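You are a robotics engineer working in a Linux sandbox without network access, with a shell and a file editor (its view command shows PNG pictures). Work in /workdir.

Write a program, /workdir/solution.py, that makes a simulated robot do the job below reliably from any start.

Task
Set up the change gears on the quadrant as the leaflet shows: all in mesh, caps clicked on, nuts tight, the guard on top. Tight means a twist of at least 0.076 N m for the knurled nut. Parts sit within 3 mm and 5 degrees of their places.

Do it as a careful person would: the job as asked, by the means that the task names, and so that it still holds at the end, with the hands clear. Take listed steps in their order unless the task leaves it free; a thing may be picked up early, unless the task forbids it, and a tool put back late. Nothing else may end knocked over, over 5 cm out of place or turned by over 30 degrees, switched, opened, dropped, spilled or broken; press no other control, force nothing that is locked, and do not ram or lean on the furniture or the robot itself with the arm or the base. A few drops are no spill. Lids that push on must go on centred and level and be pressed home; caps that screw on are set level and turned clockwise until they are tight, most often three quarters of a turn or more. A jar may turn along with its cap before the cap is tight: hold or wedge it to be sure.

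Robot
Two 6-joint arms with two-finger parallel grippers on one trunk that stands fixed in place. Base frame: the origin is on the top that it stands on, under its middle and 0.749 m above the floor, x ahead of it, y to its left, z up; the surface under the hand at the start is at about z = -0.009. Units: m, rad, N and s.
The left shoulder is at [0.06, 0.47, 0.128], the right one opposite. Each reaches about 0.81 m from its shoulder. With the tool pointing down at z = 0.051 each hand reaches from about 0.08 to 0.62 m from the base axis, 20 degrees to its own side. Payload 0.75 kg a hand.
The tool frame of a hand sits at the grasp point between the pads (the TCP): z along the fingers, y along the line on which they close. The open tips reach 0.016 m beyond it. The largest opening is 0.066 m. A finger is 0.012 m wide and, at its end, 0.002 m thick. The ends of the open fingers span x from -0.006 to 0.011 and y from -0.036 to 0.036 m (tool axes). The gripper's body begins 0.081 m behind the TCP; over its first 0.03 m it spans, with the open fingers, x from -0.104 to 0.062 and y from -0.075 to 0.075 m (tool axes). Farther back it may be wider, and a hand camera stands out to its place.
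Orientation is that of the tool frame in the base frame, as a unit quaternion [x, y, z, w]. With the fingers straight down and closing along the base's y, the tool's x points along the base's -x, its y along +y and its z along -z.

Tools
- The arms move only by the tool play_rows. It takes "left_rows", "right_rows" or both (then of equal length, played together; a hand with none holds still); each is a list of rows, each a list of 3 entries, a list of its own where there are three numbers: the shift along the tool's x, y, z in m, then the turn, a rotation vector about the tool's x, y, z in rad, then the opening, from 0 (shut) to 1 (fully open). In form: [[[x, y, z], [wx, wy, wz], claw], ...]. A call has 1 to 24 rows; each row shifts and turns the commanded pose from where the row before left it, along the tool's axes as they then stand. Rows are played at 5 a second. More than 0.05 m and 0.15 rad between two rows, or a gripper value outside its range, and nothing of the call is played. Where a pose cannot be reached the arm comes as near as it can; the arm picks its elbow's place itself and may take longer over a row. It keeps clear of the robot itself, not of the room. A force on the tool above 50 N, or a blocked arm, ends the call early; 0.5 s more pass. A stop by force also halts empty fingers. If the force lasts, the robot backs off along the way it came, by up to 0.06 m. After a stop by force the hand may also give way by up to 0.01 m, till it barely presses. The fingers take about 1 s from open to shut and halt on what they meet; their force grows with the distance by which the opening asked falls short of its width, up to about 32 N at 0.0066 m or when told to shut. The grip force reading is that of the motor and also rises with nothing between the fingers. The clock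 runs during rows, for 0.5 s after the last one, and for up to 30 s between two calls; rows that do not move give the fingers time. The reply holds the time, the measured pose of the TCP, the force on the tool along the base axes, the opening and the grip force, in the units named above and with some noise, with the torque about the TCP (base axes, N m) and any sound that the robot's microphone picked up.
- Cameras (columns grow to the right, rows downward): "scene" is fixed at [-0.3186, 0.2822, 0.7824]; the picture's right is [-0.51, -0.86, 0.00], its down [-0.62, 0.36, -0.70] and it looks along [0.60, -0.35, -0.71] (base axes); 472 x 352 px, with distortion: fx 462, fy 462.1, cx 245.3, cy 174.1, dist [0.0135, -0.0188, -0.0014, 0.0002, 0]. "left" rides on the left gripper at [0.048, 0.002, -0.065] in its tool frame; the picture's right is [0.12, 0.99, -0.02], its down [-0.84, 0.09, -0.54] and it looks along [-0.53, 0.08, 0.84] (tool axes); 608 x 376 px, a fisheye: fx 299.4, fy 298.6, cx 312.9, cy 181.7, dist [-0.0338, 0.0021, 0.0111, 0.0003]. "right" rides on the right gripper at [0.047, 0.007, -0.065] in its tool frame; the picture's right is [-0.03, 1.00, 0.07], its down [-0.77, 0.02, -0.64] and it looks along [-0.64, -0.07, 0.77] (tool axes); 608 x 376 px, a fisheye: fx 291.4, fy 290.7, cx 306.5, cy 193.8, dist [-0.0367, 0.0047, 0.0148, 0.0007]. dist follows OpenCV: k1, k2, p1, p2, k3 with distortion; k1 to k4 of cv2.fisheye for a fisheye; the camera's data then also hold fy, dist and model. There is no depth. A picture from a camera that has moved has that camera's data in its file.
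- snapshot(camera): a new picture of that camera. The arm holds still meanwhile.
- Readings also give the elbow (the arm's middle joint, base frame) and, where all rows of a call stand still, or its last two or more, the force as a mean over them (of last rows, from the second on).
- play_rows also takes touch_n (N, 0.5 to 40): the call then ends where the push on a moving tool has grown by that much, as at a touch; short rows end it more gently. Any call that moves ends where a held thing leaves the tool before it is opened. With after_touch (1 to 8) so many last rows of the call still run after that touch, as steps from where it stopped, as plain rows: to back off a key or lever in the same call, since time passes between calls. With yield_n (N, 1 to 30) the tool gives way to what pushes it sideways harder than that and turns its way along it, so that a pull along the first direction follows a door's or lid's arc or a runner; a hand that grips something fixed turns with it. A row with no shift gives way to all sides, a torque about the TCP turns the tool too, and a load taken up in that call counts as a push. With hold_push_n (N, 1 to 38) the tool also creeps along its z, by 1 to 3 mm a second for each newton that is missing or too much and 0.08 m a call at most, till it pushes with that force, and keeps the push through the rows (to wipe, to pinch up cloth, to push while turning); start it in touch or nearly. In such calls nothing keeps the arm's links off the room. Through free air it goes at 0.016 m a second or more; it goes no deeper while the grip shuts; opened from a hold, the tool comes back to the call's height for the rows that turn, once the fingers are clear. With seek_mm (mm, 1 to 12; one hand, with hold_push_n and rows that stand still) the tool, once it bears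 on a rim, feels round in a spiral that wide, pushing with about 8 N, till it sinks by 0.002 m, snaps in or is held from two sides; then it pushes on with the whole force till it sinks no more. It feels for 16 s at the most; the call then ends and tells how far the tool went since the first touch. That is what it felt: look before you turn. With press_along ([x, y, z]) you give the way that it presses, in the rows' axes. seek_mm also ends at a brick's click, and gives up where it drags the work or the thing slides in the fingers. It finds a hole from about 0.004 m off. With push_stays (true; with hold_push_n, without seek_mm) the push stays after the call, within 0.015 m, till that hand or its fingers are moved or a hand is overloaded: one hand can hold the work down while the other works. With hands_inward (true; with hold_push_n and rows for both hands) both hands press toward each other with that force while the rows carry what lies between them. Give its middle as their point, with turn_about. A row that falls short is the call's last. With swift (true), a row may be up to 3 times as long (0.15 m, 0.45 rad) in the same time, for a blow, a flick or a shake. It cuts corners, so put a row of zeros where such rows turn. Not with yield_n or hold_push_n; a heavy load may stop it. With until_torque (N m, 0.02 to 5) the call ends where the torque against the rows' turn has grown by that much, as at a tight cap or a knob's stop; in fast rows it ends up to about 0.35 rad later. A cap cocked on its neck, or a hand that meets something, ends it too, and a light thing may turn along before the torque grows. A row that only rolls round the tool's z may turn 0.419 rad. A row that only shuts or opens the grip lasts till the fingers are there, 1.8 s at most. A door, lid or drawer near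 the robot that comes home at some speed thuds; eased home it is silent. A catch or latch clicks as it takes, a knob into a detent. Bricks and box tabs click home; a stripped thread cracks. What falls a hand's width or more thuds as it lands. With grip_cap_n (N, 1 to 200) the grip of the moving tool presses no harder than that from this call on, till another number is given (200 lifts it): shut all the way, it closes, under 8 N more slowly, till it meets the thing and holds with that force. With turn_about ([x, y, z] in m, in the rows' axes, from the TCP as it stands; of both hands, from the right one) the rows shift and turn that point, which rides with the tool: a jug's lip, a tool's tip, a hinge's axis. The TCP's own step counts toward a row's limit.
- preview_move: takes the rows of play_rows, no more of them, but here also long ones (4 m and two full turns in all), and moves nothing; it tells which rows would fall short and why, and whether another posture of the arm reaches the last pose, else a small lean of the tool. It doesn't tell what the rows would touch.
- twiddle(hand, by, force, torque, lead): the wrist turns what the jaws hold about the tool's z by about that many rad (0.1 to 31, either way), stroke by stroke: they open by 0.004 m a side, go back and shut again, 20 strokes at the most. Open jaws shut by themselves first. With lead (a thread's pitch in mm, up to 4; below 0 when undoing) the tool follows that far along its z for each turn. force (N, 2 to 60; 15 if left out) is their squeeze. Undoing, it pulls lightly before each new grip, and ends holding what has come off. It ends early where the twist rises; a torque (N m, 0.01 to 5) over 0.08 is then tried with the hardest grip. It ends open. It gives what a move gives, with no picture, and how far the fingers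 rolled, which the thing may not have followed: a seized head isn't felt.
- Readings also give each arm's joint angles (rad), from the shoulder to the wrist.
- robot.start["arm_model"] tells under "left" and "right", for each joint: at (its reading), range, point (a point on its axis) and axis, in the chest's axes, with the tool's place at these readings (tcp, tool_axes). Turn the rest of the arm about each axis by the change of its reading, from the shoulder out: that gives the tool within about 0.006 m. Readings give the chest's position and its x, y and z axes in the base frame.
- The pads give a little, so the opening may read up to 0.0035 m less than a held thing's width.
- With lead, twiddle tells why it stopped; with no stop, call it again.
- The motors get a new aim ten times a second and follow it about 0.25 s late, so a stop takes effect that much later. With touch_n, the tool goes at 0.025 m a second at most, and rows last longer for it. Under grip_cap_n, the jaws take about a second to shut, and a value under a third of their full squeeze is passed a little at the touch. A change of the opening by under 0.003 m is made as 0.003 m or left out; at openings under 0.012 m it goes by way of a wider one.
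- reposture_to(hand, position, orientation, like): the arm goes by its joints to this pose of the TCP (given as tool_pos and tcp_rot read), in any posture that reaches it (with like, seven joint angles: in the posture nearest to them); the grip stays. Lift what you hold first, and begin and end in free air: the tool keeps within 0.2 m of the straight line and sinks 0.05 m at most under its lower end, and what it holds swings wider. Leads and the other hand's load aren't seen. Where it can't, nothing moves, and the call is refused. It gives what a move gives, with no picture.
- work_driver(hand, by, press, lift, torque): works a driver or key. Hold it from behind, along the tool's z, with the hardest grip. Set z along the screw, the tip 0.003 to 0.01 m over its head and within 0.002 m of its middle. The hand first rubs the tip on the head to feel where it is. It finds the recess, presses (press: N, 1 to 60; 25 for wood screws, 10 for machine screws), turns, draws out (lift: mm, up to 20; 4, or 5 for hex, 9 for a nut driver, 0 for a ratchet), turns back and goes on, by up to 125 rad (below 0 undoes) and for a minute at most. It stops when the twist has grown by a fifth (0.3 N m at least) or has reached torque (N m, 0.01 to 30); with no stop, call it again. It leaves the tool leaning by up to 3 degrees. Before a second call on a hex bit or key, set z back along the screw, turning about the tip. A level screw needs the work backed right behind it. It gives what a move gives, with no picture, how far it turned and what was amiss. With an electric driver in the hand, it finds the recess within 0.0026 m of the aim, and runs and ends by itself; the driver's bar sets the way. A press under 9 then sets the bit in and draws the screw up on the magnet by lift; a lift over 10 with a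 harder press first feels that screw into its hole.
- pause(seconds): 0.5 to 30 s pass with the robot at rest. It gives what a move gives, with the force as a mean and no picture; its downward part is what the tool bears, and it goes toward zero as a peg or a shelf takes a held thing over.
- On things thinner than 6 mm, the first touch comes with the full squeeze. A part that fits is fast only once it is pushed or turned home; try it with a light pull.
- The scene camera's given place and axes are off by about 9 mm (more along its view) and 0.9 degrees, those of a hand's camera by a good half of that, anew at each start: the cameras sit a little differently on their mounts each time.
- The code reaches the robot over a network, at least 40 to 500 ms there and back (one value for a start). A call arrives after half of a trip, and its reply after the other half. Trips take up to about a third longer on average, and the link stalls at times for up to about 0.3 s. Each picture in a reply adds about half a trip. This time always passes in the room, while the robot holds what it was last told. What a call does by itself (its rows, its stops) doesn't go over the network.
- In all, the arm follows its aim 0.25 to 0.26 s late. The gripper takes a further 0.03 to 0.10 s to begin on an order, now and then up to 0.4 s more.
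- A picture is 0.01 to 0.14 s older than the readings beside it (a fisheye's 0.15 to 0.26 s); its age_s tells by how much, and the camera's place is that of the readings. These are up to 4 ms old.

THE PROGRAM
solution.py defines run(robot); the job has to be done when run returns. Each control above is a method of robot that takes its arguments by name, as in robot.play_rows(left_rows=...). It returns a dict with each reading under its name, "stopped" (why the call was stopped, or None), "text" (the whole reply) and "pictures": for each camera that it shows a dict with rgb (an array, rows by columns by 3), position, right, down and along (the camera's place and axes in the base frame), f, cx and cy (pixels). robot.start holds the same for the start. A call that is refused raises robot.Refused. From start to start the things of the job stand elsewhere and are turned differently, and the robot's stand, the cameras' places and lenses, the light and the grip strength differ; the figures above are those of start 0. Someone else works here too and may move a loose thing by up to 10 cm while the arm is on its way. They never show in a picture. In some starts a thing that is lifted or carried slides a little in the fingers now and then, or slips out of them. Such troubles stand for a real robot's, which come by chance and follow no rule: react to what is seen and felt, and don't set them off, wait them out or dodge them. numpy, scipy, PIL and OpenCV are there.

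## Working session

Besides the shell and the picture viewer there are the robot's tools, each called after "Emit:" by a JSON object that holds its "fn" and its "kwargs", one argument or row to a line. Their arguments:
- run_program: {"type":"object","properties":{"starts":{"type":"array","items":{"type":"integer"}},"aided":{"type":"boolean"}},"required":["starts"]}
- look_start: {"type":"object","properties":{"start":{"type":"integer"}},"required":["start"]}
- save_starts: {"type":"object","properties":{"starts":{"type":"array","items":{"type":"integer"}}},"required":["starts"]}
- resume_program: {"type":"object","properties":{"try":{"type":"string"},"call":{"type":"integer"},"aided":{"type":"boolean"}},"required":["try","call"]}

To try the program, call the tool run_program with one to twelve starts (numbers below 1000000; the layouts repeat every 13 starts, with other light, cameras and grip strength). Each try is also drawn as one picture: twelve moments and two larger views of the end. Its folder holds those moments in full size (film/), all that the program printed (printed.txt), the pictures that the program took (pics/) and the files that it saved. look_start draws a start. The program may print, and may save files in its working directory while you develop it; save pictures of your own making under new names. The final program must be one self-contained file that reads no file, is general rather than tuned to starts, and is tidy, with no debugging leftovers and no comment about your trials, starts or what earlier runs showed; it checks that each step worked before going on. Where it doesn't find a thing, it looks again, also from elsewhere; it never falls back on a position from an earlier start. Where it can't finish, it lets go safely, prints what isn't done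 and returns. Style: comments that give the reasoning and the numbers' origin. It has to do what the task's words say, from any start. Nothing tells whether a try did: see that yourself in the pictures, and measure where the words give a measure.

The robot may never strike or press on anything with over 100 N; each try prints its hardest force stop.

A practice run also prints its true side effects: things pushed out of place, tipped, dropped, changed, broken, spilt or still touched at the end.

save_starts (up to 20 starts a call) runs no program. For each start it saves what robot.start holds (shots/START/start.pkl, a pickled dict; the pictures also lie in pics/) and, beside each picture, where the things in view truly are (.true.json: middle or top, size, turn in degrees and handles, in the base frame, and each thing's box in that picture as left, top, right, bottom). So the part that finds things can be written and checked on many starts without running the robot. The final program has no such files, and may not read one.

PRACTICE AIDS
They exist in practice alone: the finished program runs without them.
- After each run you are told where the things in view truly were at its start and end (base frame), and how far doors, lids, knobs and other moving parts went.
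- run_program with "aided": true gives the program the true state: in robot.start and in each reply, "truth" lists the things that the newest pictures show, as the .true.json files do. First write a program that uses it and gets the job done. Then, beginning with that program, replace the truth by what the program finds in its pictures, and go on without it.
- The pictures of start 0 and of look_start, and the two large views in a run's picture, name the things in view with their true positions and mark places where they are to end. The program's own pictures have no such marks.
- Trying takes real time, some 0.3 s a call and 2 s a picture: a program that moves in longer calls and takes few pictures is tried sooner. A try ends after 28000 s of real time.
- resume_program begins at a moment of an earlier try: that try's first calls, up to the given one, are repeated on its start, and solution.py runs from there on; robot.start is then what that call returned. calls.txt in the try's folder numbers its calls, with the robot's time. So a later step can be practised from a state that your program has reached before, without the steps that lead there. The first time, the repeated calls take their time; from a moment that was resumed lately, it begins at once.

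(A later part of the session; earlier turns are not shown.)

View /workdir/v/a.png

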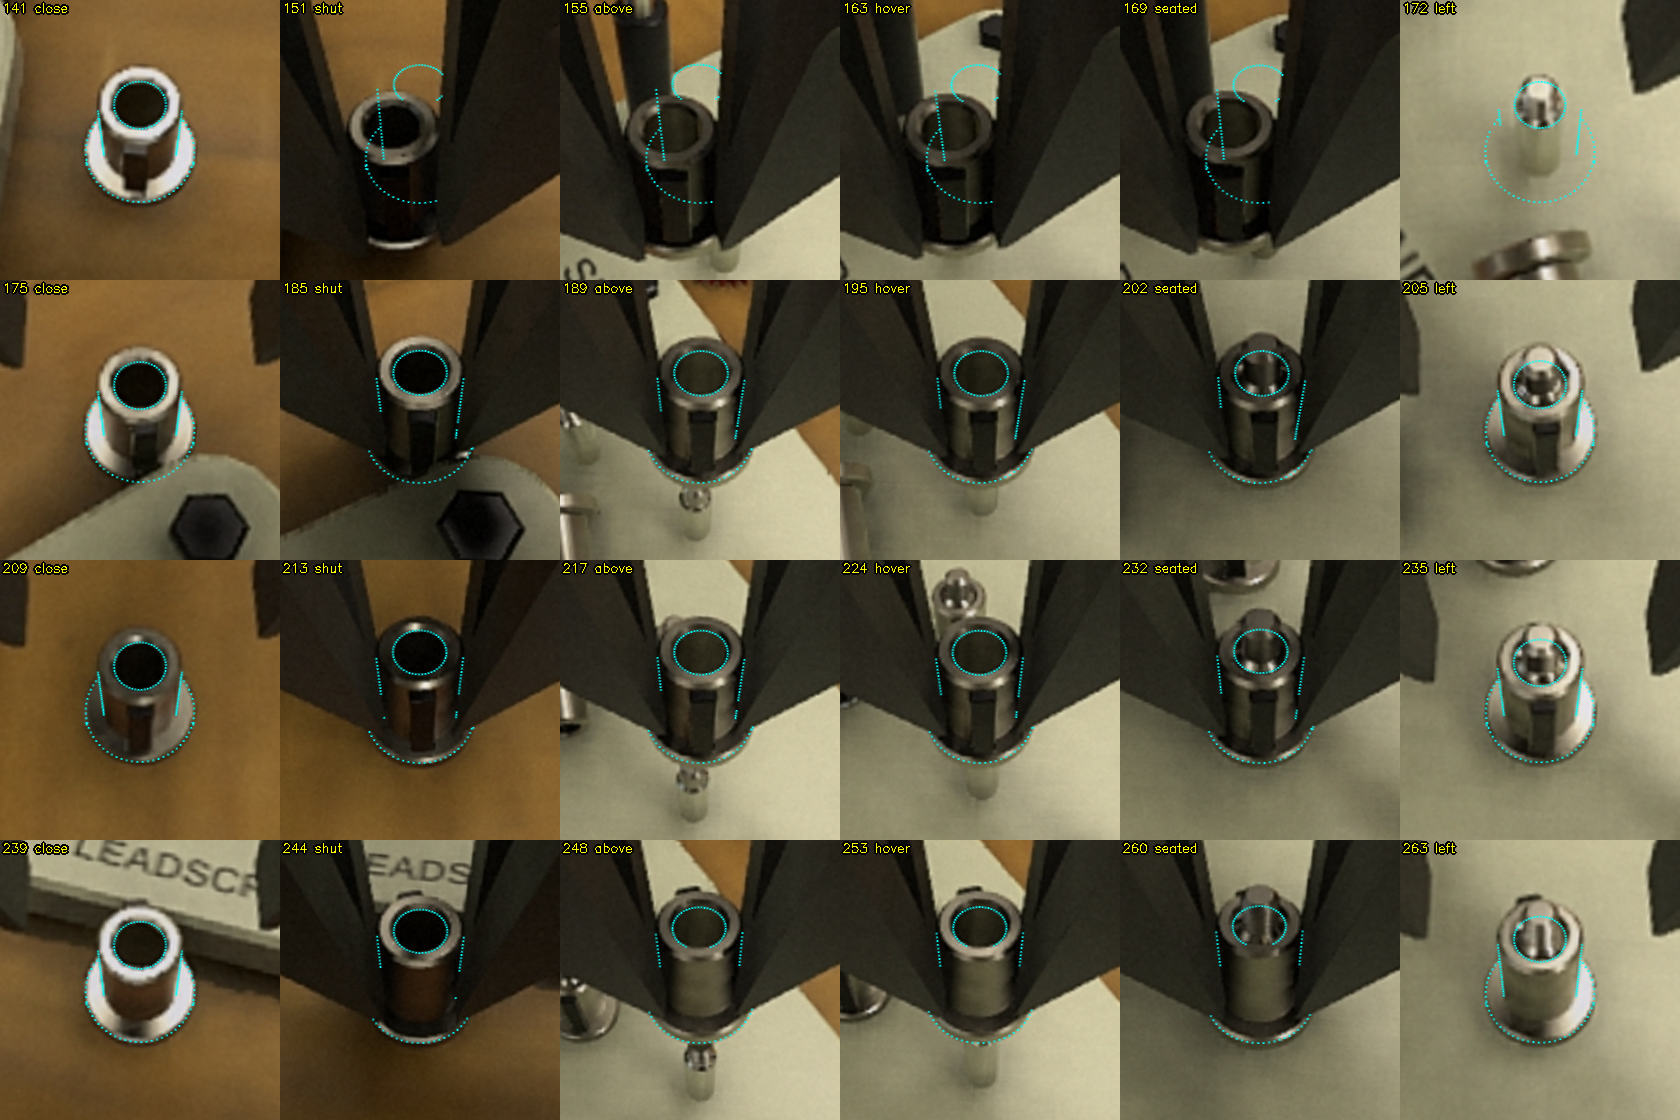

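```bash
cd /workdir && ls && wc -l src/* dev/* && cat src/10_* src/20_* src/30_*
```

```text
__pycache__
d.py
dev
mk
pics
rep.py
runs
shots
solution.py
src
start0
tr
u.py
v
      141 src/10_geometry.py
      118 src/20_pictures.py
      162 src/30_shapes.py
      112 src/35_parts.py
      130 src/40_bench.py
      191 src/50_calibration.py
      212 src/60_finding.py
      140 src/70_arm.py
      117 src/80_workshop.py
       48 dev/ba.py
    24752 dev/ba4.pkl
       38 dev/base0.py
       70 dev/base1.py
       28 dev/cam.py
       64 dev/fing.py
       21 dev/geo1.py
       49 dev/harness.py
       34 dev/kfit.py
       35 dev/kin.py
    57323 dev/m0.pkl
   119746 dev/m1.pkl
    68048 dev/m5.pkl
    86641 dev/m9.pkl
       80 dev/parts7.pkl
        1 dev/plates.pkl
       53 dev/sfm.py
   358354 total
import copy
import functools
import itertools

import cv2
import numpy as np
from scipy.linalg import block_diag
from scipy.ndimage import gaussian_filter1d
from scipy.spatial import ConvexHull
from scipy.spatial.transform import Rotation

MM = 0.001
DEG = np.pi / 180


class Trouble(Exception):
    """A step did not work; the message tells what was seen or felt."""


# ------------------------------------------------------------------------------------------------
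# Poses (4 x 4 matrices) and the arms' nominal kinematics
# ------------------------------------------------------------------------------------------------

inv = np.linalg.inv
norm = np.linalg.norm


def shift(x=0.0, y=0.0, z=0.0):
    pose = np.eye(4)
    pose[:3, 3] = x, y, z
    return pose


def turn(x=0.0, y=0.0, z=0.0):
    """The pose that turns by this rotation vector."""
    pose = np.eye(4)
    pose[:3, :3] = cv2.Rodrigues(np.array([x, y, z], float))[0]
    return pose


def rotvec(pose):
    return Rotation.from_matrix(pose[:3, :3]).as_rotvec()


def nudged(pose, step):
    """The pose shifted by step[:3] and turned about its own origin by step[3:] (outer axes)."""
    out = turn(*step[3:]) @ pose
    out[:3, 3] = pose[:3, 3] + step[:3]
    return out


def step_between(old, new):
    """The step for which nudged(old, step) is new."""
    return np.r_[new[:3, 3] - old[:3, 3], rotvec(new[:3, :3] @ old[:3, :3].T)]


def apply(pose, points):
    return np.asarray(points, float) @ pose[:3, :3].T + pose[:3, 3]


def motion_of(levers):
    """How points at these levers from a pose's origin move with each entry of a step (n, 3, 6)."""
    turning = np.cross(np.eye(3)[None], levers[:, None]).transpose(0, 2, 1)
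    return np.concatenate([np.broadcast_to(np.eye(3), turning.shape), turning], 2)


def wrap(angle, period=2 * np.pi):
    return (angle + period / 2) % period - period / 2


def bearing(vector):
    return np.arctan2(vector[1], vector[0])


def yaw_of(pose):
    return bearing(pose[:, 0])


def tilt_of(pose):
    return np.arccos(np.clip(pose[2, 2], -1, 1))


# A hand with this turn points down, with its camera behind it (toward -x) and looking along +x.
DOWN = turn(y=np.pi)

# Link lengths from the joints' points in robot.start["arm_model"]. The upper arm is cranked: the
# line from shoulder to elbow leads the shoulder's reading by CRANK.
UPPER_ARM, CRANK, FOREARM, WRIST_TO_TCP = 0.30585, 0.19595, 0.3, 0.19974
SIDE = {"left": -1, "right": 1}


def shoulder(side):
    return np.array([0.06, -0.47 * SIDE[side], 0.128])


def elbow_pose(side, q):
    return (shift(*shoulder(side)) @ turn(z=SIDE[side] * q[0]) @ turn(y=q[1] + CRANK)
            @ shift(z=UPPER_ARM) @ turn(y=q[2] - CRANK))


def forward(side, q):
    """The TCP's pose at these angles of waist, shoulder, elbow, forearm roll, wrist and roll."""
    sense = SIDE[side]
    return (elbow_pose(side, q) @ shift(z=FOREARM) @ turn(z=sense * q[3]) @ turn(y=q[4])
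            @ turn(z=sense * q[5]) @ shift(z=WRIST_TO_TCP))


def inverse(side, pose):
    """The elbow-up joint angles for a pose of the TCP; out of reach, those of a stretched arm."""
    sense = SIDE[side]
    wrist = pose[:3, 3] - pose[:3, 2] * WRIST_TO_TCP - shoulder(side)
    cosine = (wrist @ wrist - UPPER_ARM ** 2 - FOREARM ** 2) / (2 * UPPER_ARM * FOREARM)
    bend = np.arccos(np.clip(cosine, -1, 1))
    lean = (np.arctan2(norm(wrist[:2]), wrist[2])
            - np.arctan2(FOREARM * np.sin(bend), UPPER_ARM + FOREARM * np.cos(bend)))
    rest = (turn(z=bearing(wrist)) @ turn(y=lean + bend)).T @ pose
    return np.array([sense * bearing(wrist), lean - CRANK, bend + CRANK,
                     sense * bearing(rest[:, 2]), tilt_of(rest),
                     sense * np.arctan2(rest[2, 1], -rest[2, 0])])


def jacobian(function, x):
    """The steps of a pose-valued function for a unit change in each entry of x (6, n)."""
    here = function(x)
    return np.array([step_between(here, function(x + d)) for d in np.eye(len(x)) * 1e-5]).T / 1e-5


def read_joints(side, reply):
    """Joint angles from a reply. They are rounded to 1 mrad (0.5 mm at the hand), so they are
    sharpened with the places of TCP and elbow, which are read to 0.1 mm."""
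    q = np.delete(np.array(reply[side + "_joint angles"], float), 2)
    read = shift(*reply[side + "_tool_pos"])
    read[:3, :3] = Rotation.from_quat(reply[side + "_tcp_rot"]).as_matrix()
    rows = np.vstack([jacobian(lambda x: forward(side, x), q),
                      jacobian(lambda x: elbow_pose(side, x), q)[:3], np.eye(6)])
    gaps = np.r_[step_between(forward(side, q), read),
                 reply[side + "_elbow"] - elbow_pose(side, q)[:3, 3], np.zeros(6)]
    noise = np.repeat([1e-4, 7e-4, 1e-4, 4e-4, 4e-4], 3)
    return q + np.linalg.lstsq(rows / noise[:, None], gaps / noise, rcond=None)[0]




# ------------------------------------------------------------------------------------------------
# Pictures
# ------------------------------------------------------------------------------------------------

LENS_RIM = 299  # px from the optical centre; the fisheyes' pictures are black from 305 px on


def blur(image, sigma):
    return cv2.GaussianBlur(np.asarray(image, np.float32), (0, 0), sigma)


def sample(image, pixels, how=cv2.INTER_LINEAR):
    """The image's values at a two-dimensional array of (column, row) pairs; zero outside it."""
    return cv2.remap(image, np.ascontiguousarray(pixels, np.float32), None, how)


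def doubled(vectors):
    """Unit vectors of twice the angle: the same for an edge whichever of its sides is lighter."""
    angle = 2 * bearing(vectors.T)
    return np.c_[np.cos(angle), np.sin(angle)]


def edge_field(rgb, sigma, faint):
    """The doubled normal of the edge at each pixel, shortened to half at a faint contrast."""
    image = blur(rgb, sigma)
    dx, dy = (cv2.Sobel(image, -1, *order, scale=1 / 8) for order in ((1, 0), (0, 1)))
    cos, sin = (cv2.transform(a, np.ones((1, 3)) / 3) for a in (dx * dx - dy * dy, 2 * dx * dy))
    length = cv2.magnitude(cos, sin) + faint ** 2
    return cv2.merge([cos / length, sin / length])


def smooth_rows(table):
    return cv2.GaussianBlur(table, (9, 1), 2)


class Picture:
    """A picture of a hand camera. pose is the camera's, with x right, y down and z ahead."""

    def __init__(self, data):
        self.rgb = np.asarray(data["rgb"], np.uint8)
        self.focal = np.array([data["f"], data["fy"]])
        self.centre = np.array([data["cx"], data["cy"]])
        self.warp = np.r_[data["dist"][::-1], 1.0]
        left, _, right = np.linalg.svd(np.transpose([data["right"], data["down"], data["along"]]))
        self.pose = shift(*data["position"])
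        self.pose[:3, :3] = left @ right
        self.clear = None  # 1 where a pixel shows the room, not the hand or the lens's rim

    @property
    def eye(self):
        return self.pose[:3, 3]

    def edges(self):
        return edge_field(self.rgb, 0.8, 5)

    def project(self, points):
        seen = (points - self.eye) @ self.pose[:3, :3]
        aside = np.hypot(seen[..., 0], seen[..., 1]) + 1e-12
        angle = np.arctan2(aside, seen[..., 2])
        gain = angle * np.polyval(self.warp, np.minimum(angle, 1.4) ** 2) / aside
        return seen[..., :2] * gain[..., None] * self.focal + self.centre

    def flow(self, points):
        """How the pixels of points move as these move along x, y and z (n, 2, 3)."""
        moved = self.project(points[:, None] + np.eye(3) * 1e-6)
        return (moved - self.project(points)[:, None]).transpose(0, 2, 1) / 1e-6

    def rays(self, pixels):
        flat = (pixels - self.centre) / self.focal
        radius = norm(flat, axis=-1, keepdims=True) + 1e-12
        table = np.linspace(0, 1.5, 600)
        angle = np.interp(radius, table * np.polyval(self.warp, table ** 2), table)
        local = np.concatenate([flat * np.sin(angle) / radius, np.cos(angle)], -1)
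        return local @ self.pose[:3, :3].T

    def on_bench(self, pixels):
        rays = self.rays(pixels)
        return self.eye - rays * self.eye[2] / rays[..., 2:]

    def in_lens(self, pixels, margin=0):
        size = self.rgb.shape[1::-1]
        return ((norm(pixels - self.centre, axis=-1) < LENS_RIM - margin)
                & (pixels >= margin).all(-1) & (pixels < np.subtract(size, margin + 1)).all(-1))

    def mask_without(self, things):
        """1 for the pixels whose view none of these things blocks (traced at every fourth)."""
        rows, columns = self.rgb.shape[:2]
        pixels = np.dstack(np.meshgrid(np.arange(1.5, columns, 4), np.arange(1.5, rows, 4)))
        far = self.eye + self.rays(pixels).reshape(-1, 3)
        free = self.in_lens(pixels)
        for thing in things:
            free &= ~thing.hides(self.eye, far).reshape(free.shape)
        free = cv2.erode(np.uint8(free), np.ones((3, 3)))
        return cv2.resize(free, (columns, rows), interpolation=cv2.INTER_NEAREST)

    def find_edges(self, points, normals, reach):
        """Looks up to reach pixels to both sides of each point's edge. Gives the pixels of the
        likeliest true edges and their contrast in grey levels a pixel (0 where there is none)."""
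        if not len(points):
            return np.zeros((0, 2)), np.zeros(0)
        offsets = np.arange(-reach - 1, reach + 1.1, 0.25)
        pixels = self.project(points)
        across = pixels[:, None] + normals[:, None] * offsets[:, None]
        along = (normals[:, ::-1] * [-1, 1])[:, None]
        rgb = np.float32(self.rgb)
        colours = sum(sample(rgb, across + along * a, cv2.INTER_CUBIC) for a in (-1, 0, 1)) / 3
        slope = norm(smooth_rows(np.diff(colours, axis=1)), axis=2) * 4 / np.sqrt(3)
        before, here, after = slope[:, :-2], slope[:, 1:-1], slope[:, 2:]
        offsets = offsets[1:-2] + 0.125 + 0.125 * (after - before) / (
            abs(2 * here - before - after) + 1e-6)
        contrast = here * (here > before) * (here >= after) * (abs(offsets) < reach)
        best = (np.arange(len(points)),
                (contrast / (contrast + 25) * np.exp(-(offsets / reach) ** 2)).argmax(1))
        found = np.where(contrast[best] > 0, offsets[best], 0)
        return pixels + normals * found[:, None], contrast[best]


# ------------------------------------------------------------------------------------------------
# Shapes: solids that hide what lies behind them, and the edges by which a camera knows them
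# ------------------------------------------------------------------------------------------------

GRAZE = 0.15 * MM  # a line of sight may cut this deep into a solid, so that none hides its own edges


def path(corners, closed=True, spacing=1.0, trim=0.0):
    """Samples along straight edges between corners (in mm), as rows of point and direction."""
    corners = np.array(corners, float)
    ends = np.roll(corners, -1, 0) if closed else corners[1:]
    rows = []
    for start, end in zip(corners, ends):
        length = norm(end - start)
        count = max(1, round((length - 2 * trim) / spacing))
        along = trim + (np.arange(count) + 0.5) * (length - 2 * trim) / count
        way = (end - start) / length
        rows += [np.r_[(start + way * a) * MM, way] for a in along]
    return np.array(rows)


def circle(diameter, z, x=0.0, y=0.0, span=(0.0, 2 * np.pi), spacing=1.0):
    count = max(3, round((span[1] - span[0]) * diameter / 2 / spacing))
    angle = span[0] + (np.arange(count) + 0.5) * (span[1] - span[0]) / count
    outward = np.c_[np.cos(angle), np.sin(angle), np.zeros(count)]
    return np.c_[([x, y, z] + outward * diameter / 2) * MM, np.cross([0, 0, 1], outward)]


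class Block:
    """A convex solid, given by its corners in mm."""

    def __init__(self, corners):
        self.faces = np.unique(ConvexHull(np.array(corners) * MM).equations.round(9), axis=0)

    def hides(self, eye, points):
        outside = self.faces[:, :3] @ eye + self.faces[:, 3] + GRAZE
        rate = (points - eye) @ self.faces[:, :3].T + 1e-15
        crossing = -outside / rate
        return np.where(rate < 0, crossing, 0).max(1) < np.where(rate > 0, crossing, 1).min(1)

    def flanks(self, eye):
        return np.zeros((0, 6))


class Ring:
    """An upright tube, or with no bore a cylinder; diameters and heights in mm."""

    def __init__(self, bore, diameter, low, high, x=0.0, y=0.0, outlined=True):
        self.inner, self.outer = bore / 2 * MM, diameter / 2 * MM
        self.levels, self.middle = np.array([low, high]) * MM, np.array([x, y]) * MM
        self.outlined = outlined

    def hides(self, eye, points):
        start, way = eye[:2] - self.middle, points - eye + 1e-12
        ends = np.sort((self.levels + [GRAZE, -GRAZE] - eye[2]) / way[:, 2:], 1).clip(0, 1)
        closest = np.clip(-way[:, :2] @ start / (way[:, :2] ** 2).sum(1), *ends.T)
        radii = norm(start + np.c_[ends, closest][..., None] * way[:, None, :2], axis=2)
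        return ((ends[:, 0] < ends[:, 1]) & (radii.min(1) < self.outer - GRAZE)
                & (radii.max(1) > self.inner + GRAZE))

    def flanks(self, eye):
        """The two upright lines along which the wall turns away from the eye."""
        toward = eye[:2] - self.middle
        heights = np.arange(self.levels[0] + MM, self.levels[1] - 0.5 * MM, MM)
        if not self.outlined or norm(toward) < 2 * self.outer:
            return np.zeros((0, 6))
        angles = bearing(toward) + np.array([1, -1]) * np.arccos(self.outer / norm(toward))
        feet = self.middle + self.outer * np.c_[np.cos(angles), np.sin(angles)]
        return np.array([[*foot, z, 0, 0, 1] for foot in feet for z in heights]).reshape(-1, 6)


class Shape:
    def __init__(self, solids, edges):
        self.solids, self.edges = solids, np.vstack(edges)


class Thing:
    """A shape at a pose; size is the factor by which it is larger than the shape's figures."""

    def __init__(self, shape, pose, size=1.0):
        self.shape, self.pose, self.size = shape, pose, size

    def point(self, local):
        return apply(self.pose, np.asarray(local) * self.size)

    def local(self, points):
        return (points - self.pose[:3, 3]) @ self.pose[:3, :3] / self.size

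    def hides(self, eye, points):
        eye, points = self.local(eye), self.local(points)
        return np.any([solid.hides(eye, points) for solid in self.shape.solids], 0)

    def outline(self, picture, others=()):
        """The points of its edges that the picture shows, and the edges' normals in the picture."""
        eye = self.local(picture.eye)
        edges = np.vstack([self.shape.edges] + [solid.flanks(eye) for solid in self.shape.solids])
        points = self.point(edges[:, :3])
        pixels = picture.project(points)
        along = picture.project(self.point(edges[:, :3] + 1e-5 * edges[:, 3:])) - pixels
        seen = picture.in_lens(pixels, 3)
        for thing in {self, *others}:
            seen[seen] = ~thing.hides(picture.eye, points[seen])
        normals = along[:, ::-1] * [-1, 1] / (norm(along, axis=1, keepdims=True) + 1e-12)
        return points[seen], normals[seen]


class Edges:
    """The edges of a thing, each paired with the likeliest edge of a picture within reach px."""

    def __init__(self, picture, thing, others, reach):
        self.picture, self.thing = picture, thing
        points, self.normals = thing.outline(picture, others)
        self.local = thing.local(points)
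        self.pixels, contrast = picture.find_edges(points, self.normals, reach)
        # Grain and noise reach about 4 grey levels a pixel.
        self.weight = contrast ** 2 / (contrast ** 2 + 6 ** 2)

    def points(self):
        return self.thing.point(self.local)

    def misses(self):
        return ((self.picture.project(self.points()) - self.pixels) * self.normals).sum(1)

    def sums(self, motion, tolerance):
        """The normal equations for unknowns that move the points so against the camera."""
        rows = self.normals[:, None] @ self.picture.flow(self.points()) @ motion
        return robust_sums(self.misses()[:, None], rows, tolerance, self.weight)

    def agreement(self):
        """For each point, from 0 to 1, how well the picture bears its edge out."""
        return self.weight * np.exp(-self.misses() ** 2)


def robust_sums(misses, rows, tolerance, weight=1.0):
    """The normal equations' matrix and vector for misses (n, k) that change by rows (n, k, m).
    Misses beyond the tolerance count less and less (Geman-McClure)."""
    weight = weight / (tolerance + (misses ** 2).sum(1) / tolerance)
    rows = (rows * weight[:, None, None]).reshape(-1, rows.shape[2])
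    return rows.T @ rows, rows.T @ (misses * weight[:, None]).ravel()


# The fingers in the tool frame, fitted to their silhouettes in the hand cameras: x, the distance
# outward from the pad, and z, in mm.
TIP_X, TIP_Z = 4.4 * MM, 16 * MM
FINGER_OUTLINE = [(16.8, 18.5, -22), (9.4, 1.5, 16), (9.4, 0, 16), (-0.6, 0, 16), (-22.8, 6.1, -45)]
FINGER_BLADE = FINGER_OUTLINE + [(20, 4, -36), (20, 25, -36), (-22.8, 28, -45)]
FINGER_ROOT = [(x, out, z) for x, z in [(20, -36), (28, -43), (30, -52), (24, -62), (-30, -62),
                                        (-20, -38)] for out in (5, 28)]


def fingers(gap):
    """The shape of the hand at this opening."""
    solids = [Block([(x, y, z) for x in (-45, 22) for y in (-80, 80) for z in (-62, -80)])]
    edges = []
    for sense in (1, -1):
        blade, root, line = ((np.array(corners) + [0, gap / 2 / MM, 0]) * [1, sense, 1]
                             for corners in (FINGER_BLADE, FINGER_ROOT, FINGER_OUTLINE))
        solids += [Block(blade), Block(root)]
        edges += [path(line[i:i + 2][::sense], False, 2.5, 1.5) for i in (0, 2, 3)]
    return Shape(solids, edges)
```

```bash
cd /workdir && cat src/35_* src/40_* src/50_*
```

```text
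# ------------------------------------------------------------------------------------------------
# The parts, in mm as measured in close pictures. A set may be some percent larger or smaller as a
# whole; that factor is taken from the quadrant. A part's origin is the middle of its underside,
# and its x axis runs through its key or keyway.
# ------------------------------------------------------------------------------------------------

MODULE = 1.5                            # a wheel's diameter is (teeth + 2) times this
WHEEL_HEIGHT = 10
BORE, KEYWAY_WIDTH, KEYWAY_REACH = 14.4, 5.2, 9.45
BARREL, FLANGE_HEIGHT, SLEEVE_HEIGHT = 13.9, 3, 24
KEY_WIDTH, KEY_REACH, KEY_TOP = 4, 9, 21


class Kind(Shape):
    """The shape of a loose part. face holds the edges of its top that show from afar; width is
    the diameter by which it is gripped."""

    def __init__(self, name, solids, edges, face, width, teeth=0):
        super().__init__(solids, edges)
        self.name, self.face, self.width, self.teeth = name, face, width * MM, teeth
        self.height = max(solid.levels[1] for solid in solids if isinstance(solid, Ring))
        self.radius = norm(self.edges[:, :2], axis=1).max()


def keyway():
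    side = KEYWAY_WIDTH / 2
    mouth = np.sqrt(BORE ** 2 / 4 - side ** 2)
    corners = [(mouth, -side), (KEYWAY_REACH, -side), (KEYWAY_REACH, side), (mouth, side)]
    return path([(x, y, WHEEL_HEIGHT) for x, y in corners], False, 0.5, 0.3)


def keyed_bore():
    gap = np.arcsin(KEYWAY_WIDTH / BORE)
    return [keyway()] + [circle(BORE, z, span=(gap, 2 * np.pi - gap), spacing=spacing)
                         for z, spacing in ((9.6, 0.7), (0.3, 1.5))]


def toothing(teeth):
    """The outline of a wheel's teeth; one of them is in line with the keyway."""
    pitch = teeth * MODULE / 2
    flank = [(-1.9, 1.35), (0, 0.95), (1.5, 0.3)]    # beyond the pitch circle, half the thickness
    tooth = [(pitch + out, sense * half, WHEEL_HEIGHT) for sense in (-1, 1)
             for out, half in flank[::-sense]]
    return path(np.vstack([apply(turn(z=2 * np.pi * k / teeth), tooth) for k in range(teeth)]),
                spacing=1.4)


def wheel(colour, teeth):
    pitch = teeth * MODULE
    return Kind(f"{colour} wheel", [Ring(BORE, pitch, 0, WHEEL_HEIGHT, outlined=False)],
                [*keyed_bore(), toothing(teeth)],
                [circle(BORE, WHEEL_HEIGHT), circle(pitch - 0.5, WHEEL_HEIGHT)],
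                pitch + 2 * MODULE, teeth)


def rounded_rectangle(width, length, radius, z):
    corners = np.array([(1, 1), (-1, 1), (-1, -1), (1, -1)]) * [width / 2 - radius,
                                                                length / 2 - radius]
    edges = []
    for k in range(4):
        out = turn(z=k * np.pi / 2)[:2, 0] * radius
        edges += [circle(2 * radius, z, *corners[k], (k * np.pi / 2, (k + 1) * np.pi / 2), 3),
                  path([(*(corners[i] + out), z) for i in (k - 1, k)], False, 3)]
    return np.vstack(edges)


def key_top():
    corners = [(BARREL / 2, -1), (KEY_REACH, -1), (KEY_REACH, 1), (BARREL / 2, 1)]
    return [(x, y * KEY_WIDTH / 2, KEY_TOP) for x, y in corners]


def key_edges():
    uprights = [path([(x, y, FLANGE_HEIGHT), (x, y, z)], False) for x, y, z in key_top()[1:3]]
    return np.vstack([path(key_top(), False, 0.5, 0.3), *uprights])


BLACK, RED, GOLD = wheel("black", 24), wheel("red", 30), wheel("gold", 18)
GREEN, SILVER, BLUE = wheel("green", 38), wheel("silver", 20), wheel("blue", 36)
COLLAR = Kind("collar", [Ring(BORE, 24, 0, 10)], [*keyed_bore(), circle(23.7, 9.5), circle(23.7, 0.4)],
              [circle(BORE, 10), circle(24, 10)], 24)
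SLEEVE = Kind("sleeve", [Ring(8.8, BARREL, 0, SLEEVE_HEIGHT), Ring(8.8, 21, 0, FLANGE_HEIGHT),
                         Block(key_top() + [(x, y, 0) for x, y, _ in key_top()])],
              [circle(8.5, 23.4, spacing=0.5), circle(13.1, 23.6, spacing=0.7), circle(20.7, 2.9)],
              [circle(8.6, 23.3), circle(13.4, 23.3)], BARREL)
CAP = Kind("cap", [Ring(0, 19, 0, 10), Ring(0, 17, 10, 11)], [circle(19.1, 9.5), circle(19, 0.2)],
           [circle(19.1, 10)], 19)
NUT = Kind("nut", [Ring(7.5, 26, 11, 21), Ring(7.5, 18, 0, 11)],
           [circle(6.7, 20, spacing=0.5), circle(25, 20.7), circle(26, 11.2)],
           [circle(6.8, 20.3), circle(25.3, 20.3)], 26)

POST_Y, POST_TOP, PIN_TOP = 110, 64, 77
SHEET = rounded_rectangle(72, 242, 12, 2)
GUARD = Kind("guard", [Ring(0, 26, 17, 26.2), Ring(0, 23, 26.2, 28), Ring(0, 10, 3, 17)],
             [circle(26, 26.2), circle(26, 17)], [circle(26, 26.5)], 26)

STOCK = {SLEEVE: 4, BLACK: 1, RED: 1, GOLD: 1, GREEN: 1, SILVER: 1, BLUE: 1, COLLAR: 2, CAP: 2,
         NUT: 2, GUARD: 1}

# The quadrant: its y axis runs along it, from the leadscrew's end to the spindle's, which is on
# the left as one reads its lettering. The studs zigzag by 24 degrees, half a millimetre farther
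# apart than the wheels' pitch circles need.
PLATE_WIDTH, PLATE_LENGTH, PLATE_TOP = 104, 256, 14
STUDS = [(-8.5, 62.0), (8.1, 24.75), (-9.1, -14.0), (8.1, -52.65)]
STUD_TOPS = [45, 46, 46, 45]
RIM = rounded_rectangle(PLATE_WIDTH, PLATE_LENGTH, 14, 12.6)
QUADRANT = Shape(
    [Block(list(itertools.product((-50, 50), (-122, 122), (0, 12.6))))]
    + [Ring(0, 13.8, PLATE_TOP, POST_TOP, 0, y) for y in (POST_Y, -POST_Y)]
    + [Ring(0, 8, PLATE_TOP, top, *stud, outlined=False) for stud, top in zip(STUDS, STUD_TOPS)],
    [RIM] + [circle(13.8, PLATE_TOP, 0, y) for y in (POST_Y, -POST_Y)])


# ------------------------------------------------------------------------------------------------
# The bench's wood grain as a map. The arms' readings are off by up to a centimetre and some
# degrees, the fits are good for a few tenths of a millimetre; so every picture is placed by the
# grain, in the "bench frame": about the base frame, but with z = 0 on the bench.
# ------------------------------------------------------------------------------------------------

CELL = 0.8 * MM                         # what one pixel covers at the survey's height
MAP_AREA = np.array([(-0.2, -0.8), (0.72, 0.8)])
PATCH = 12                              # half the side of a patch that is matched, in cells


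def to_cells(places):
    return np.round(places / CELL).astype(int)


def cells_to_points(cells, z=0.0):
    return np.concatenate([cells * CELL, np.full(cells.shape[:-1] + (1,), z)], -1)


def ground_grid(picture, z=0.0, area=MAP_AREA):
    """The cells of an area that a picture sees at a slant of up to 56 degrees: the first one's
    index, their pixels at this height, and a weight that falls with the distance."""
    height = picture.eye[2] - z
    low, high = to_cells(np.clip(picture.eye[:2] + [[-1.5 * height], [1.5 * height]], *area))
    # Every third cell is projected; the lens bends too little between them to matter.
    count = (high - low) // 3
    points = cells_to_points(low + 1 + 3 * np.indices(count).transpose(1, 2, 0), z)
    pixels = cv2.resize(np.float32(picture.project(points)), None, fx=3, fy=3)
    distance = cv2.resize(np.float32(norm(points - picture.eye, axis=2)), None, fx=3, fy=3)
    weight = (distance < 1.78 * height) * np.float32(0.2 ** 3 * height) / distance ** 4
    return low, pixels, weight


def hue_of(picture):
    """Two colour ratios for each pixel that don't depend on the exposure."""
    return -np.diff(np.log(blur(picture.rgb, 1.2) + 10), axis=2)


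class Grain:
    """A view of the wood's grain from straight above; low is the index of its first cell."""

    def __init__(self, low, image, weight):
        self.low, self.image, self.weight = low, image, weight

    @classmethod
    def of(cls, picture, wood_hue):
        low, pixels, weight = ground_grid(picture)
        grey = cv2.cvtColor(picture.rgb, cv2.COLOR_RGB2GRAY)
        # Wood is what has the bench's hue, from washed out by glare to deepened by shade.
        hue, strength = hue_of(picture), norm(wood_hue)
        depth = hue @ np.float32(wood_hue / strength ** 2)
        off_hue = abs(hue @ np.float32(wood_hue[::-1] * [1, -1] / strength))
        wood = (depth > 0.45) & (depth < 1.7) & (off_hue < 0.14) & (blur(grey, 1.5) > 50)
        wood = cv2.morphologyEx(np.uint8(wood), cv2.MORPH_CLOSE, np.ones((5, 5))) * picture.clear
        wood = cv2.erode(wood, np.ones((9, 9)), borderValue=0)
        weight *= sample(wood, pixels, cv2.INTER_NEAREST)
        valid = np.float32(weight > 0)
        pixels_per_cell = picture.focal[0] * CELL / picture.eye[2]
        light = np.log(sample(blur(grey, 0.35 * pixels_per_cell), pixels, cv2.INTER_CUBIC) + 30)
        shading = blur(light * valid, 5) / (blur(valid, 5) + 1e-3)
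        # The grain is within 5 percent of the shading; stronger edges belong to things.
        return cls(low, np.tanh((blur(light, 0.9) - shading) / 0.06) * valid, weight)

    @classmethod
    def merged(cls, grains):
        low, high = to_cells(MAP_AREA)
        whole = cls(low, *np.zeros((2, *(high - low)), np.float32))
        for grain in grains:
            region = whole.region(grain.low, grain.image.shape)
            whole.image[region] += grain.image * grain.weight
            whole.weight[region] += grain.weight
        whole.image /= whole.weight + 1e-6
        return whole

    def region(self, low, size):
        return tuple(slice(a, a + n) for a, n in zip(low - self.low, size))

    def around(self, cell, half):
        """The square of the image about a cell, if this view covers that cell."""
        index = cell - self.low
        if min(*index, *(self.image.shape - index - 1)) >= half and self.weight[tuple(index)]:
            return self.image[self.region(cell - half, [2 * half + 1] * 2)]
        return None

    def marks(self, count):
        """The cells of its clearest knots and specks."""
        inside = cv2.erode(np.uint8(self.weight > 0), np.ones((15, 15)))
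        found = cv2.goodFeaturesToTrack(self.image, count, 0.002, 9, mask=inside, blockSize=7)
        return [] if found is None else found[:, 0, ::-1].astype(int) + self.low

    def match(self, marks, other, reach):
        """Where its marks lie in the other view, up to reach cells away. Gives the points in this
        view and in that, and for each pair a matrix that keeps of a miss only what the patch can
        tell: along a streak of the grain it tells little."""
        pairs = []
        for cell in marks:
            patch, field = self.around(cell, PATCH), other.around(cell, PATCH + reach)
            if patch is None or field is None:
                continue
            likeness = cv2.matchTemplate(field + DITHER[:len(field), :len(field)], patch,
                                         cv2.TM_CCOEFF_NORMED)
            _, best, _, (j, i) = cv2.minMaxLoc(likeness)
            if best < 0.65 or not (0 < i < 2 * reach and 0 < j < 2 * reach):
                continue
            _, di, dj, ii, jj, ij = PEAK_FIT @ likeness[i - 1:i + 2, j - 1:j + 2].ravel()
            sharpness, axes = np.linalg.eigh(-np.array([[2 * ii, ij], [ij, 2 * jj]]))
            likeness[max(0, i - 4):i + 5, max(0, j - 4):j + 5] = 0
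            if sharpness[0] < 0.004 or likeness.max() > best - 0.07:
                continue
            peak = np.array([i, j]) - reach + axes @ (axes.T @ [di, dj] / sharpness)
            pairs.append((cell, cell + peak, (axes * np.sqrt(sharpness / (1.05 - best))).T))
        here, there, trust = (np.array([pair[k] for pair in pairs]) for k in range(3))
        return (cells_to_points(here.reshape(-1, 2)), cells_to_points(there.reshape(-1, 2)),
                trust.reshape(-1, 2, 2))


# Faint noise, so that blank parts of a view are like nothing; and the least-squares fit of a
# paraboloid to 3 x 3 values.
DITHER = np.float32(np.random.default_rng(0).normal(0, 0.003, (160, 160)))
PEAK_FIT = np.linalg.pinv([[1, i, j, i * i, j * j, i * j] for i in (-1, 0, 1) for j in (-1, 0, 1)])


def bench_motion(picture, pixels):
    """Where pixels' rays meet the bench (n, 2), and how that moves with a step of the camera."""
    points = picture.on_bench(pixels)
    levers = points - picture.eye
    motion = motion_of(levers)
    return points[:, :2], motion[:, :2] - (levers[:, :2] / levers[:, 2:])[..., None] * motion[:, 2:]


# ------------------------------------------------------------------------------------------------
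# Where a hand truly is
# ------------------------------------------------------------------------------------------------

# How large an arm's lasting errors may be: the pose of its foot, the joints' zeros, the sag of
# shoulder and elbow for each metre of lever, and the pose of the hand on the wrist.
ERROR_SPREAD = np.r_[[0.004, 0.004, 0.012], [0.01] * 3, [0.03] * 6, [0.04] * 2, [0.003] * 3,
                     [0.01] * 3]
# The play changes from move to move: one figure for each joint, then a step of the hand for
# whatever the joints don't explain.
PLAY_SPREAD = np.r_[0.003, 0.003, 0.004, 0.006, 0.006, 0.012, [0.0005] * 3, [0.002] * 3]


class Calibration:
    """Turns an arm's joint readings into the true pose of its hand in the bench frame."""

    def __init__(self, side, start):
        self.side = side
        self.errors = np.zeros(len(ERROR_SPREAD))
        given = Picture(start["pictures"][side]).pose
        self.mount = inv(forward(side, read_joints(side, start))) @ given
        self.wood_hue = None

    def ends(self, errors):
        """The poses that come before and after the nominal arm."""
        foot = shift(*shoulder(self.side))
        return nudged(foot, errors[:6]) @ inv(foot), nudged(np.eye(4), errors[14:])

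    @staticmethod
    def bend(q, errors):
        """By how much the joints truly differ from their readings."""
        outer = FOREARM * np.sin(q[1] + q[2])
        whole = outer + UPPER_ARM * np.sin(q[1] + CRANK)
        return errors[6:12] + [0, errors[12] * whole, errors[13] * outer, 0, 0, 0]

    def hand(self, q, play, errors=None):
        errors = self.errors if errors is None else errors
        foot, wrist = self.ends(errors)
        pose = foot @ forward(self.side, q + self.bend(q, errors) + play[:6]) @ wrist
        return nudged(pose, play[6:])

    def joints(self, hand, play):
        """The readings at which the hand has this pose."""
        foot, wrist = self.ends(self.errors)
        q = inverse(self.side, inv(foot) @ nudged(hand, -play[6:]) @ inv(wrist)) - play[:6]
        return q - self.bend(q - self.bend(q, self.errors), self.errors)

    def find_mount(self, pictures, gap):
        """The camera's pose on the hand is given only to some millimetres. Fits it to the dark
        fingers, which stand out alone in the mean of many pictures."""
        view = copy.copy(pictures[0])
        light = np.log(blur(np.mean([p.rgb.mean(2) for p in pictures], 0), 0.6) + 40)
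        hand, given = Thing(Shape([], [fingers(gap).edges]), np.eye(4)), self.mount
        stiffness = np.diag(np.repeat([0.005, 0.005], 3) ** -2.0)
        for reach in (40, 30, 30, 20, 12, 8, 5, 3, 2, 2):
            view.pose = self.mount
            points, normals = hand.outline(view)
            offsets = np.arange(-reach - 1, reach + 1.1, 0.25)
            pixels = view.project(points)
            rise = np.diff(sample(light, pixels[:, None] + normals[:, None] * offsets[:, None],
                                  cv2.INTER_CUBIC))
            edges = pixels + normals * (offsets[smooth_rows(rise).argmax(1)] + 0.125)[:, None]
            for _ in range(4):
                misses = ((view.project(points) - edges) * normals).sum(1, keepdims=True)
                rows = -normals[:, None] @ view.flow(points) @ motion_of(points - view.eye)
                matrix, vector = robust_sums(misses, rows, reach / 5)
                vector += stiffness @ step_between(given, view.pose)
                view.pose = nudged(view.pose, -np.linalg.solve(matrix + stiffness, vector))
            self.mount = view.pose


class Shot(Picture):
    """A picture with the arm's readings, from which its pose is worked out."""

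    def __init__(self, data, calibration, q, gap, play):
        super().__init__(data)
        self.calibration, self.q = calibration, q
        self.hand = Thing(fingers(gap), None)
        self.set_play(play)

    def set_play(self, play):
        self.play = play
        self.hand.pose = self.calibration.hand(self.q, play)
        self.pose = self.hand.pose @ self.calibration.mount

    def play_rows(self):
        known = self.calibration
        return jacobian(lambda play: known.hand(self.q, play) @ known.mount, self.play)

    def error_rows(self):
        known = self.calibration
        return jacobian(lambda e: known.hand(self.q, self.play, e) @ known.mount, known.errors)

    def grain(self):
        return Grain.of(self, self.calibration.wood_hue)

    def locate(self, bench, fixed=None, others=()):
        """Corrects the play by the bench's grain and the edges of a fixed thing. Gives how unsure
        the place of the fingertips stays."""
        if self.clear is None:
            self.clear = self.mask_without([self.hand])
        chain, expected = self.play_rows(), self.play
        stiffness = np.diag(PLAY_SPREAD ** -2)
        for reach, tolerances in [(14, [4, 2, 1, 0.5]), (3, [0.5, 0.3]), (2, [0.25, 0.25])]:
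            if reach > 2:
                grain = self.grain()
                here, there, trust = grain.match(grain.marks(200), bench, reach)
                pixels = self.project(here)
            edges = fixed and reach < 4 and Edges(self, fixed, [self.hand, *others], reach)
            for tolerance in tolerances:
                points, rows = bench_motion(self, pixels)
                misses = (trust @ (points - there[:, :2])[..., None])[..., 0]
                matrix, vector = robust_sums(misses, trust @ rows, tolerance * MM)
                if edges:
                    more = edges.sums(-motion_of(edges.points() - self.eye), 2 * tolerance)
                    matrix, vector = matrix + more[0], vector + more[1]
                doubt = inv(chain.T @ matrix @ chain + stiffness)
                self.set_play(self.play - doubt @ (chain.T @ vector
                                                   + stiffness @ (self.play - expected)))
        tips = motion_of(self.hand.point([[0, 0, TIP_Z]]) - self.eye)[0] @ chain
        self.stat=(len(here),np.median(norm(misses,axis=1)) if len(here) else 0)
        return np.sqrt(np.trace(tips @ doubt @ tips.T))


def tie_points(shots, reach, partners):
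    """Marks of the grain that pairs of shots share: the shots' numbers, the pixels, the trust."""
    grains = [shot.grain() for shot in shots]
    marks = [grain.marks(120) for grain in grains]
    ties = []
    for i, grain in enumerate(grains):
        overlap = [0 if other is grain else sum(other.around(m, 0) is not None for m in marks[i][::3])
                   for other in grains]
        for j in np.argsort(overlap)[::-1][:partners]:
            here, there, trust = grain.match(marks[i], grains[j], reach)
            if j != i and len(here) >= 4:
                ties.append((i, j, shots[i].project(here), shots[j].project(there), trust))
    return ties


def adjust(shots, ties, tolerances):
    """Bundle adjustment: finds the arms' errors and each shot's play with which the shots agree
    about the tie points. Gives the median of what disagreement is left."""
    arms = list(dict.fromkeys(shot.calibration for shot in shots))
    first_play = len(arms) * len(ERROR_SPREAD)
    spread = np.r_[np.tile(ERROR_SPREAD, len(arms)), np.tile(PLAY_SPREAD, len(shots))]
    error_rows = [np.kron([arm is shot.calibration for arm in arms], shot.error_rows())
                  for shot in shots]
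    chain = np.hstack([np.vstack(error_rows), block_diag(*[shot.play_rows() for shot in shots])])
    for tolerance in tolerances:
        matrix, vector, left = np.zeros((6 * len(shots),) * 2), np.zeros(6 * len(shots)), []
        for i, j, pixels_i, pixels_j, trust in ties:
            points_i, rows_i = bench_motion(shots[i], pixels_i)
            points_j, rows_j = bench_motion(shots[j], pixels_j)
            misses, rows = points_i - points_j, np.dstack([rows_i, -rows_j])
            # Misses count as angles; else the best fit would shrink the whole scene.
            rows[..., [2, 8]] -= misses[..., None] / (shots[i].eye[2] + shots[j].eye[2])
            sums = robust_sums((trust @ misses[..., None])[..., 0], trust @ rows, tolerance)
            index = np.r_[6 * i:6 * i + 6, 6 * j:6 * j + 6]
            matrix[np.ix_(index, index)] += sums[0]
            vector[index] += sums[1]
            left += list(norm(misses, axis=1))
        state = np.concatenate([arm.errors for arm in arms] + [shot.play for shot in shots])
        state -= np.linalg.solve(chain.T @ matrix @ chain + np.diag(spread ** -2),
                                 chain.T @ vector + state / spread ** 2)
        for arm, errors in zip(arms, state[:first_play].reshape(len(arms), -1)):
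            arm.errors = errors
        for shot, play in zip(shots, state[first_play:].reshape(len(shots), -1)):
            shot.set_play(play)
    return np.median(left)


def map_bench(shots, gap):
    """Calibrates the arms from their survey shots, places these and gives the map of the grain."""
    for arm in {shot.calibration for shot in shots}:
        own = [shot for shot in shots if shot.calibration is arm]
        arm.find_mount(own, gap)
        for shot in own:
            shot.set_play(shot.play)
        clear = own[0].mask_without([own[0].hand])
        arm.wood_hue = np.median([hue_of(shot)[clear > 0][::50] for shot in own], (0, 1))
        for shot in own:
            shot.clear = clear
    for reach, partners, tolerances in [(45, 8, [10, 10, 5, 5, 2, 2, 1, 1]),
                                        (14, 8, [3, 2, 1, 1, 0.5, 0.5]),
                                        (4, 14, [0.6, 0.4, 0.3, 0.3])]:
        left = adjust(shots, tie_points(shots, reach, partners), np.array(tolerances) * MM)
    if left > 0.8 * MM:
        raise Trouble(f"the survey's pictures disagree about the bench by {left / MM:.1f} mm")
    return Grain.merged(shot.grain() for shot in shots)
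```

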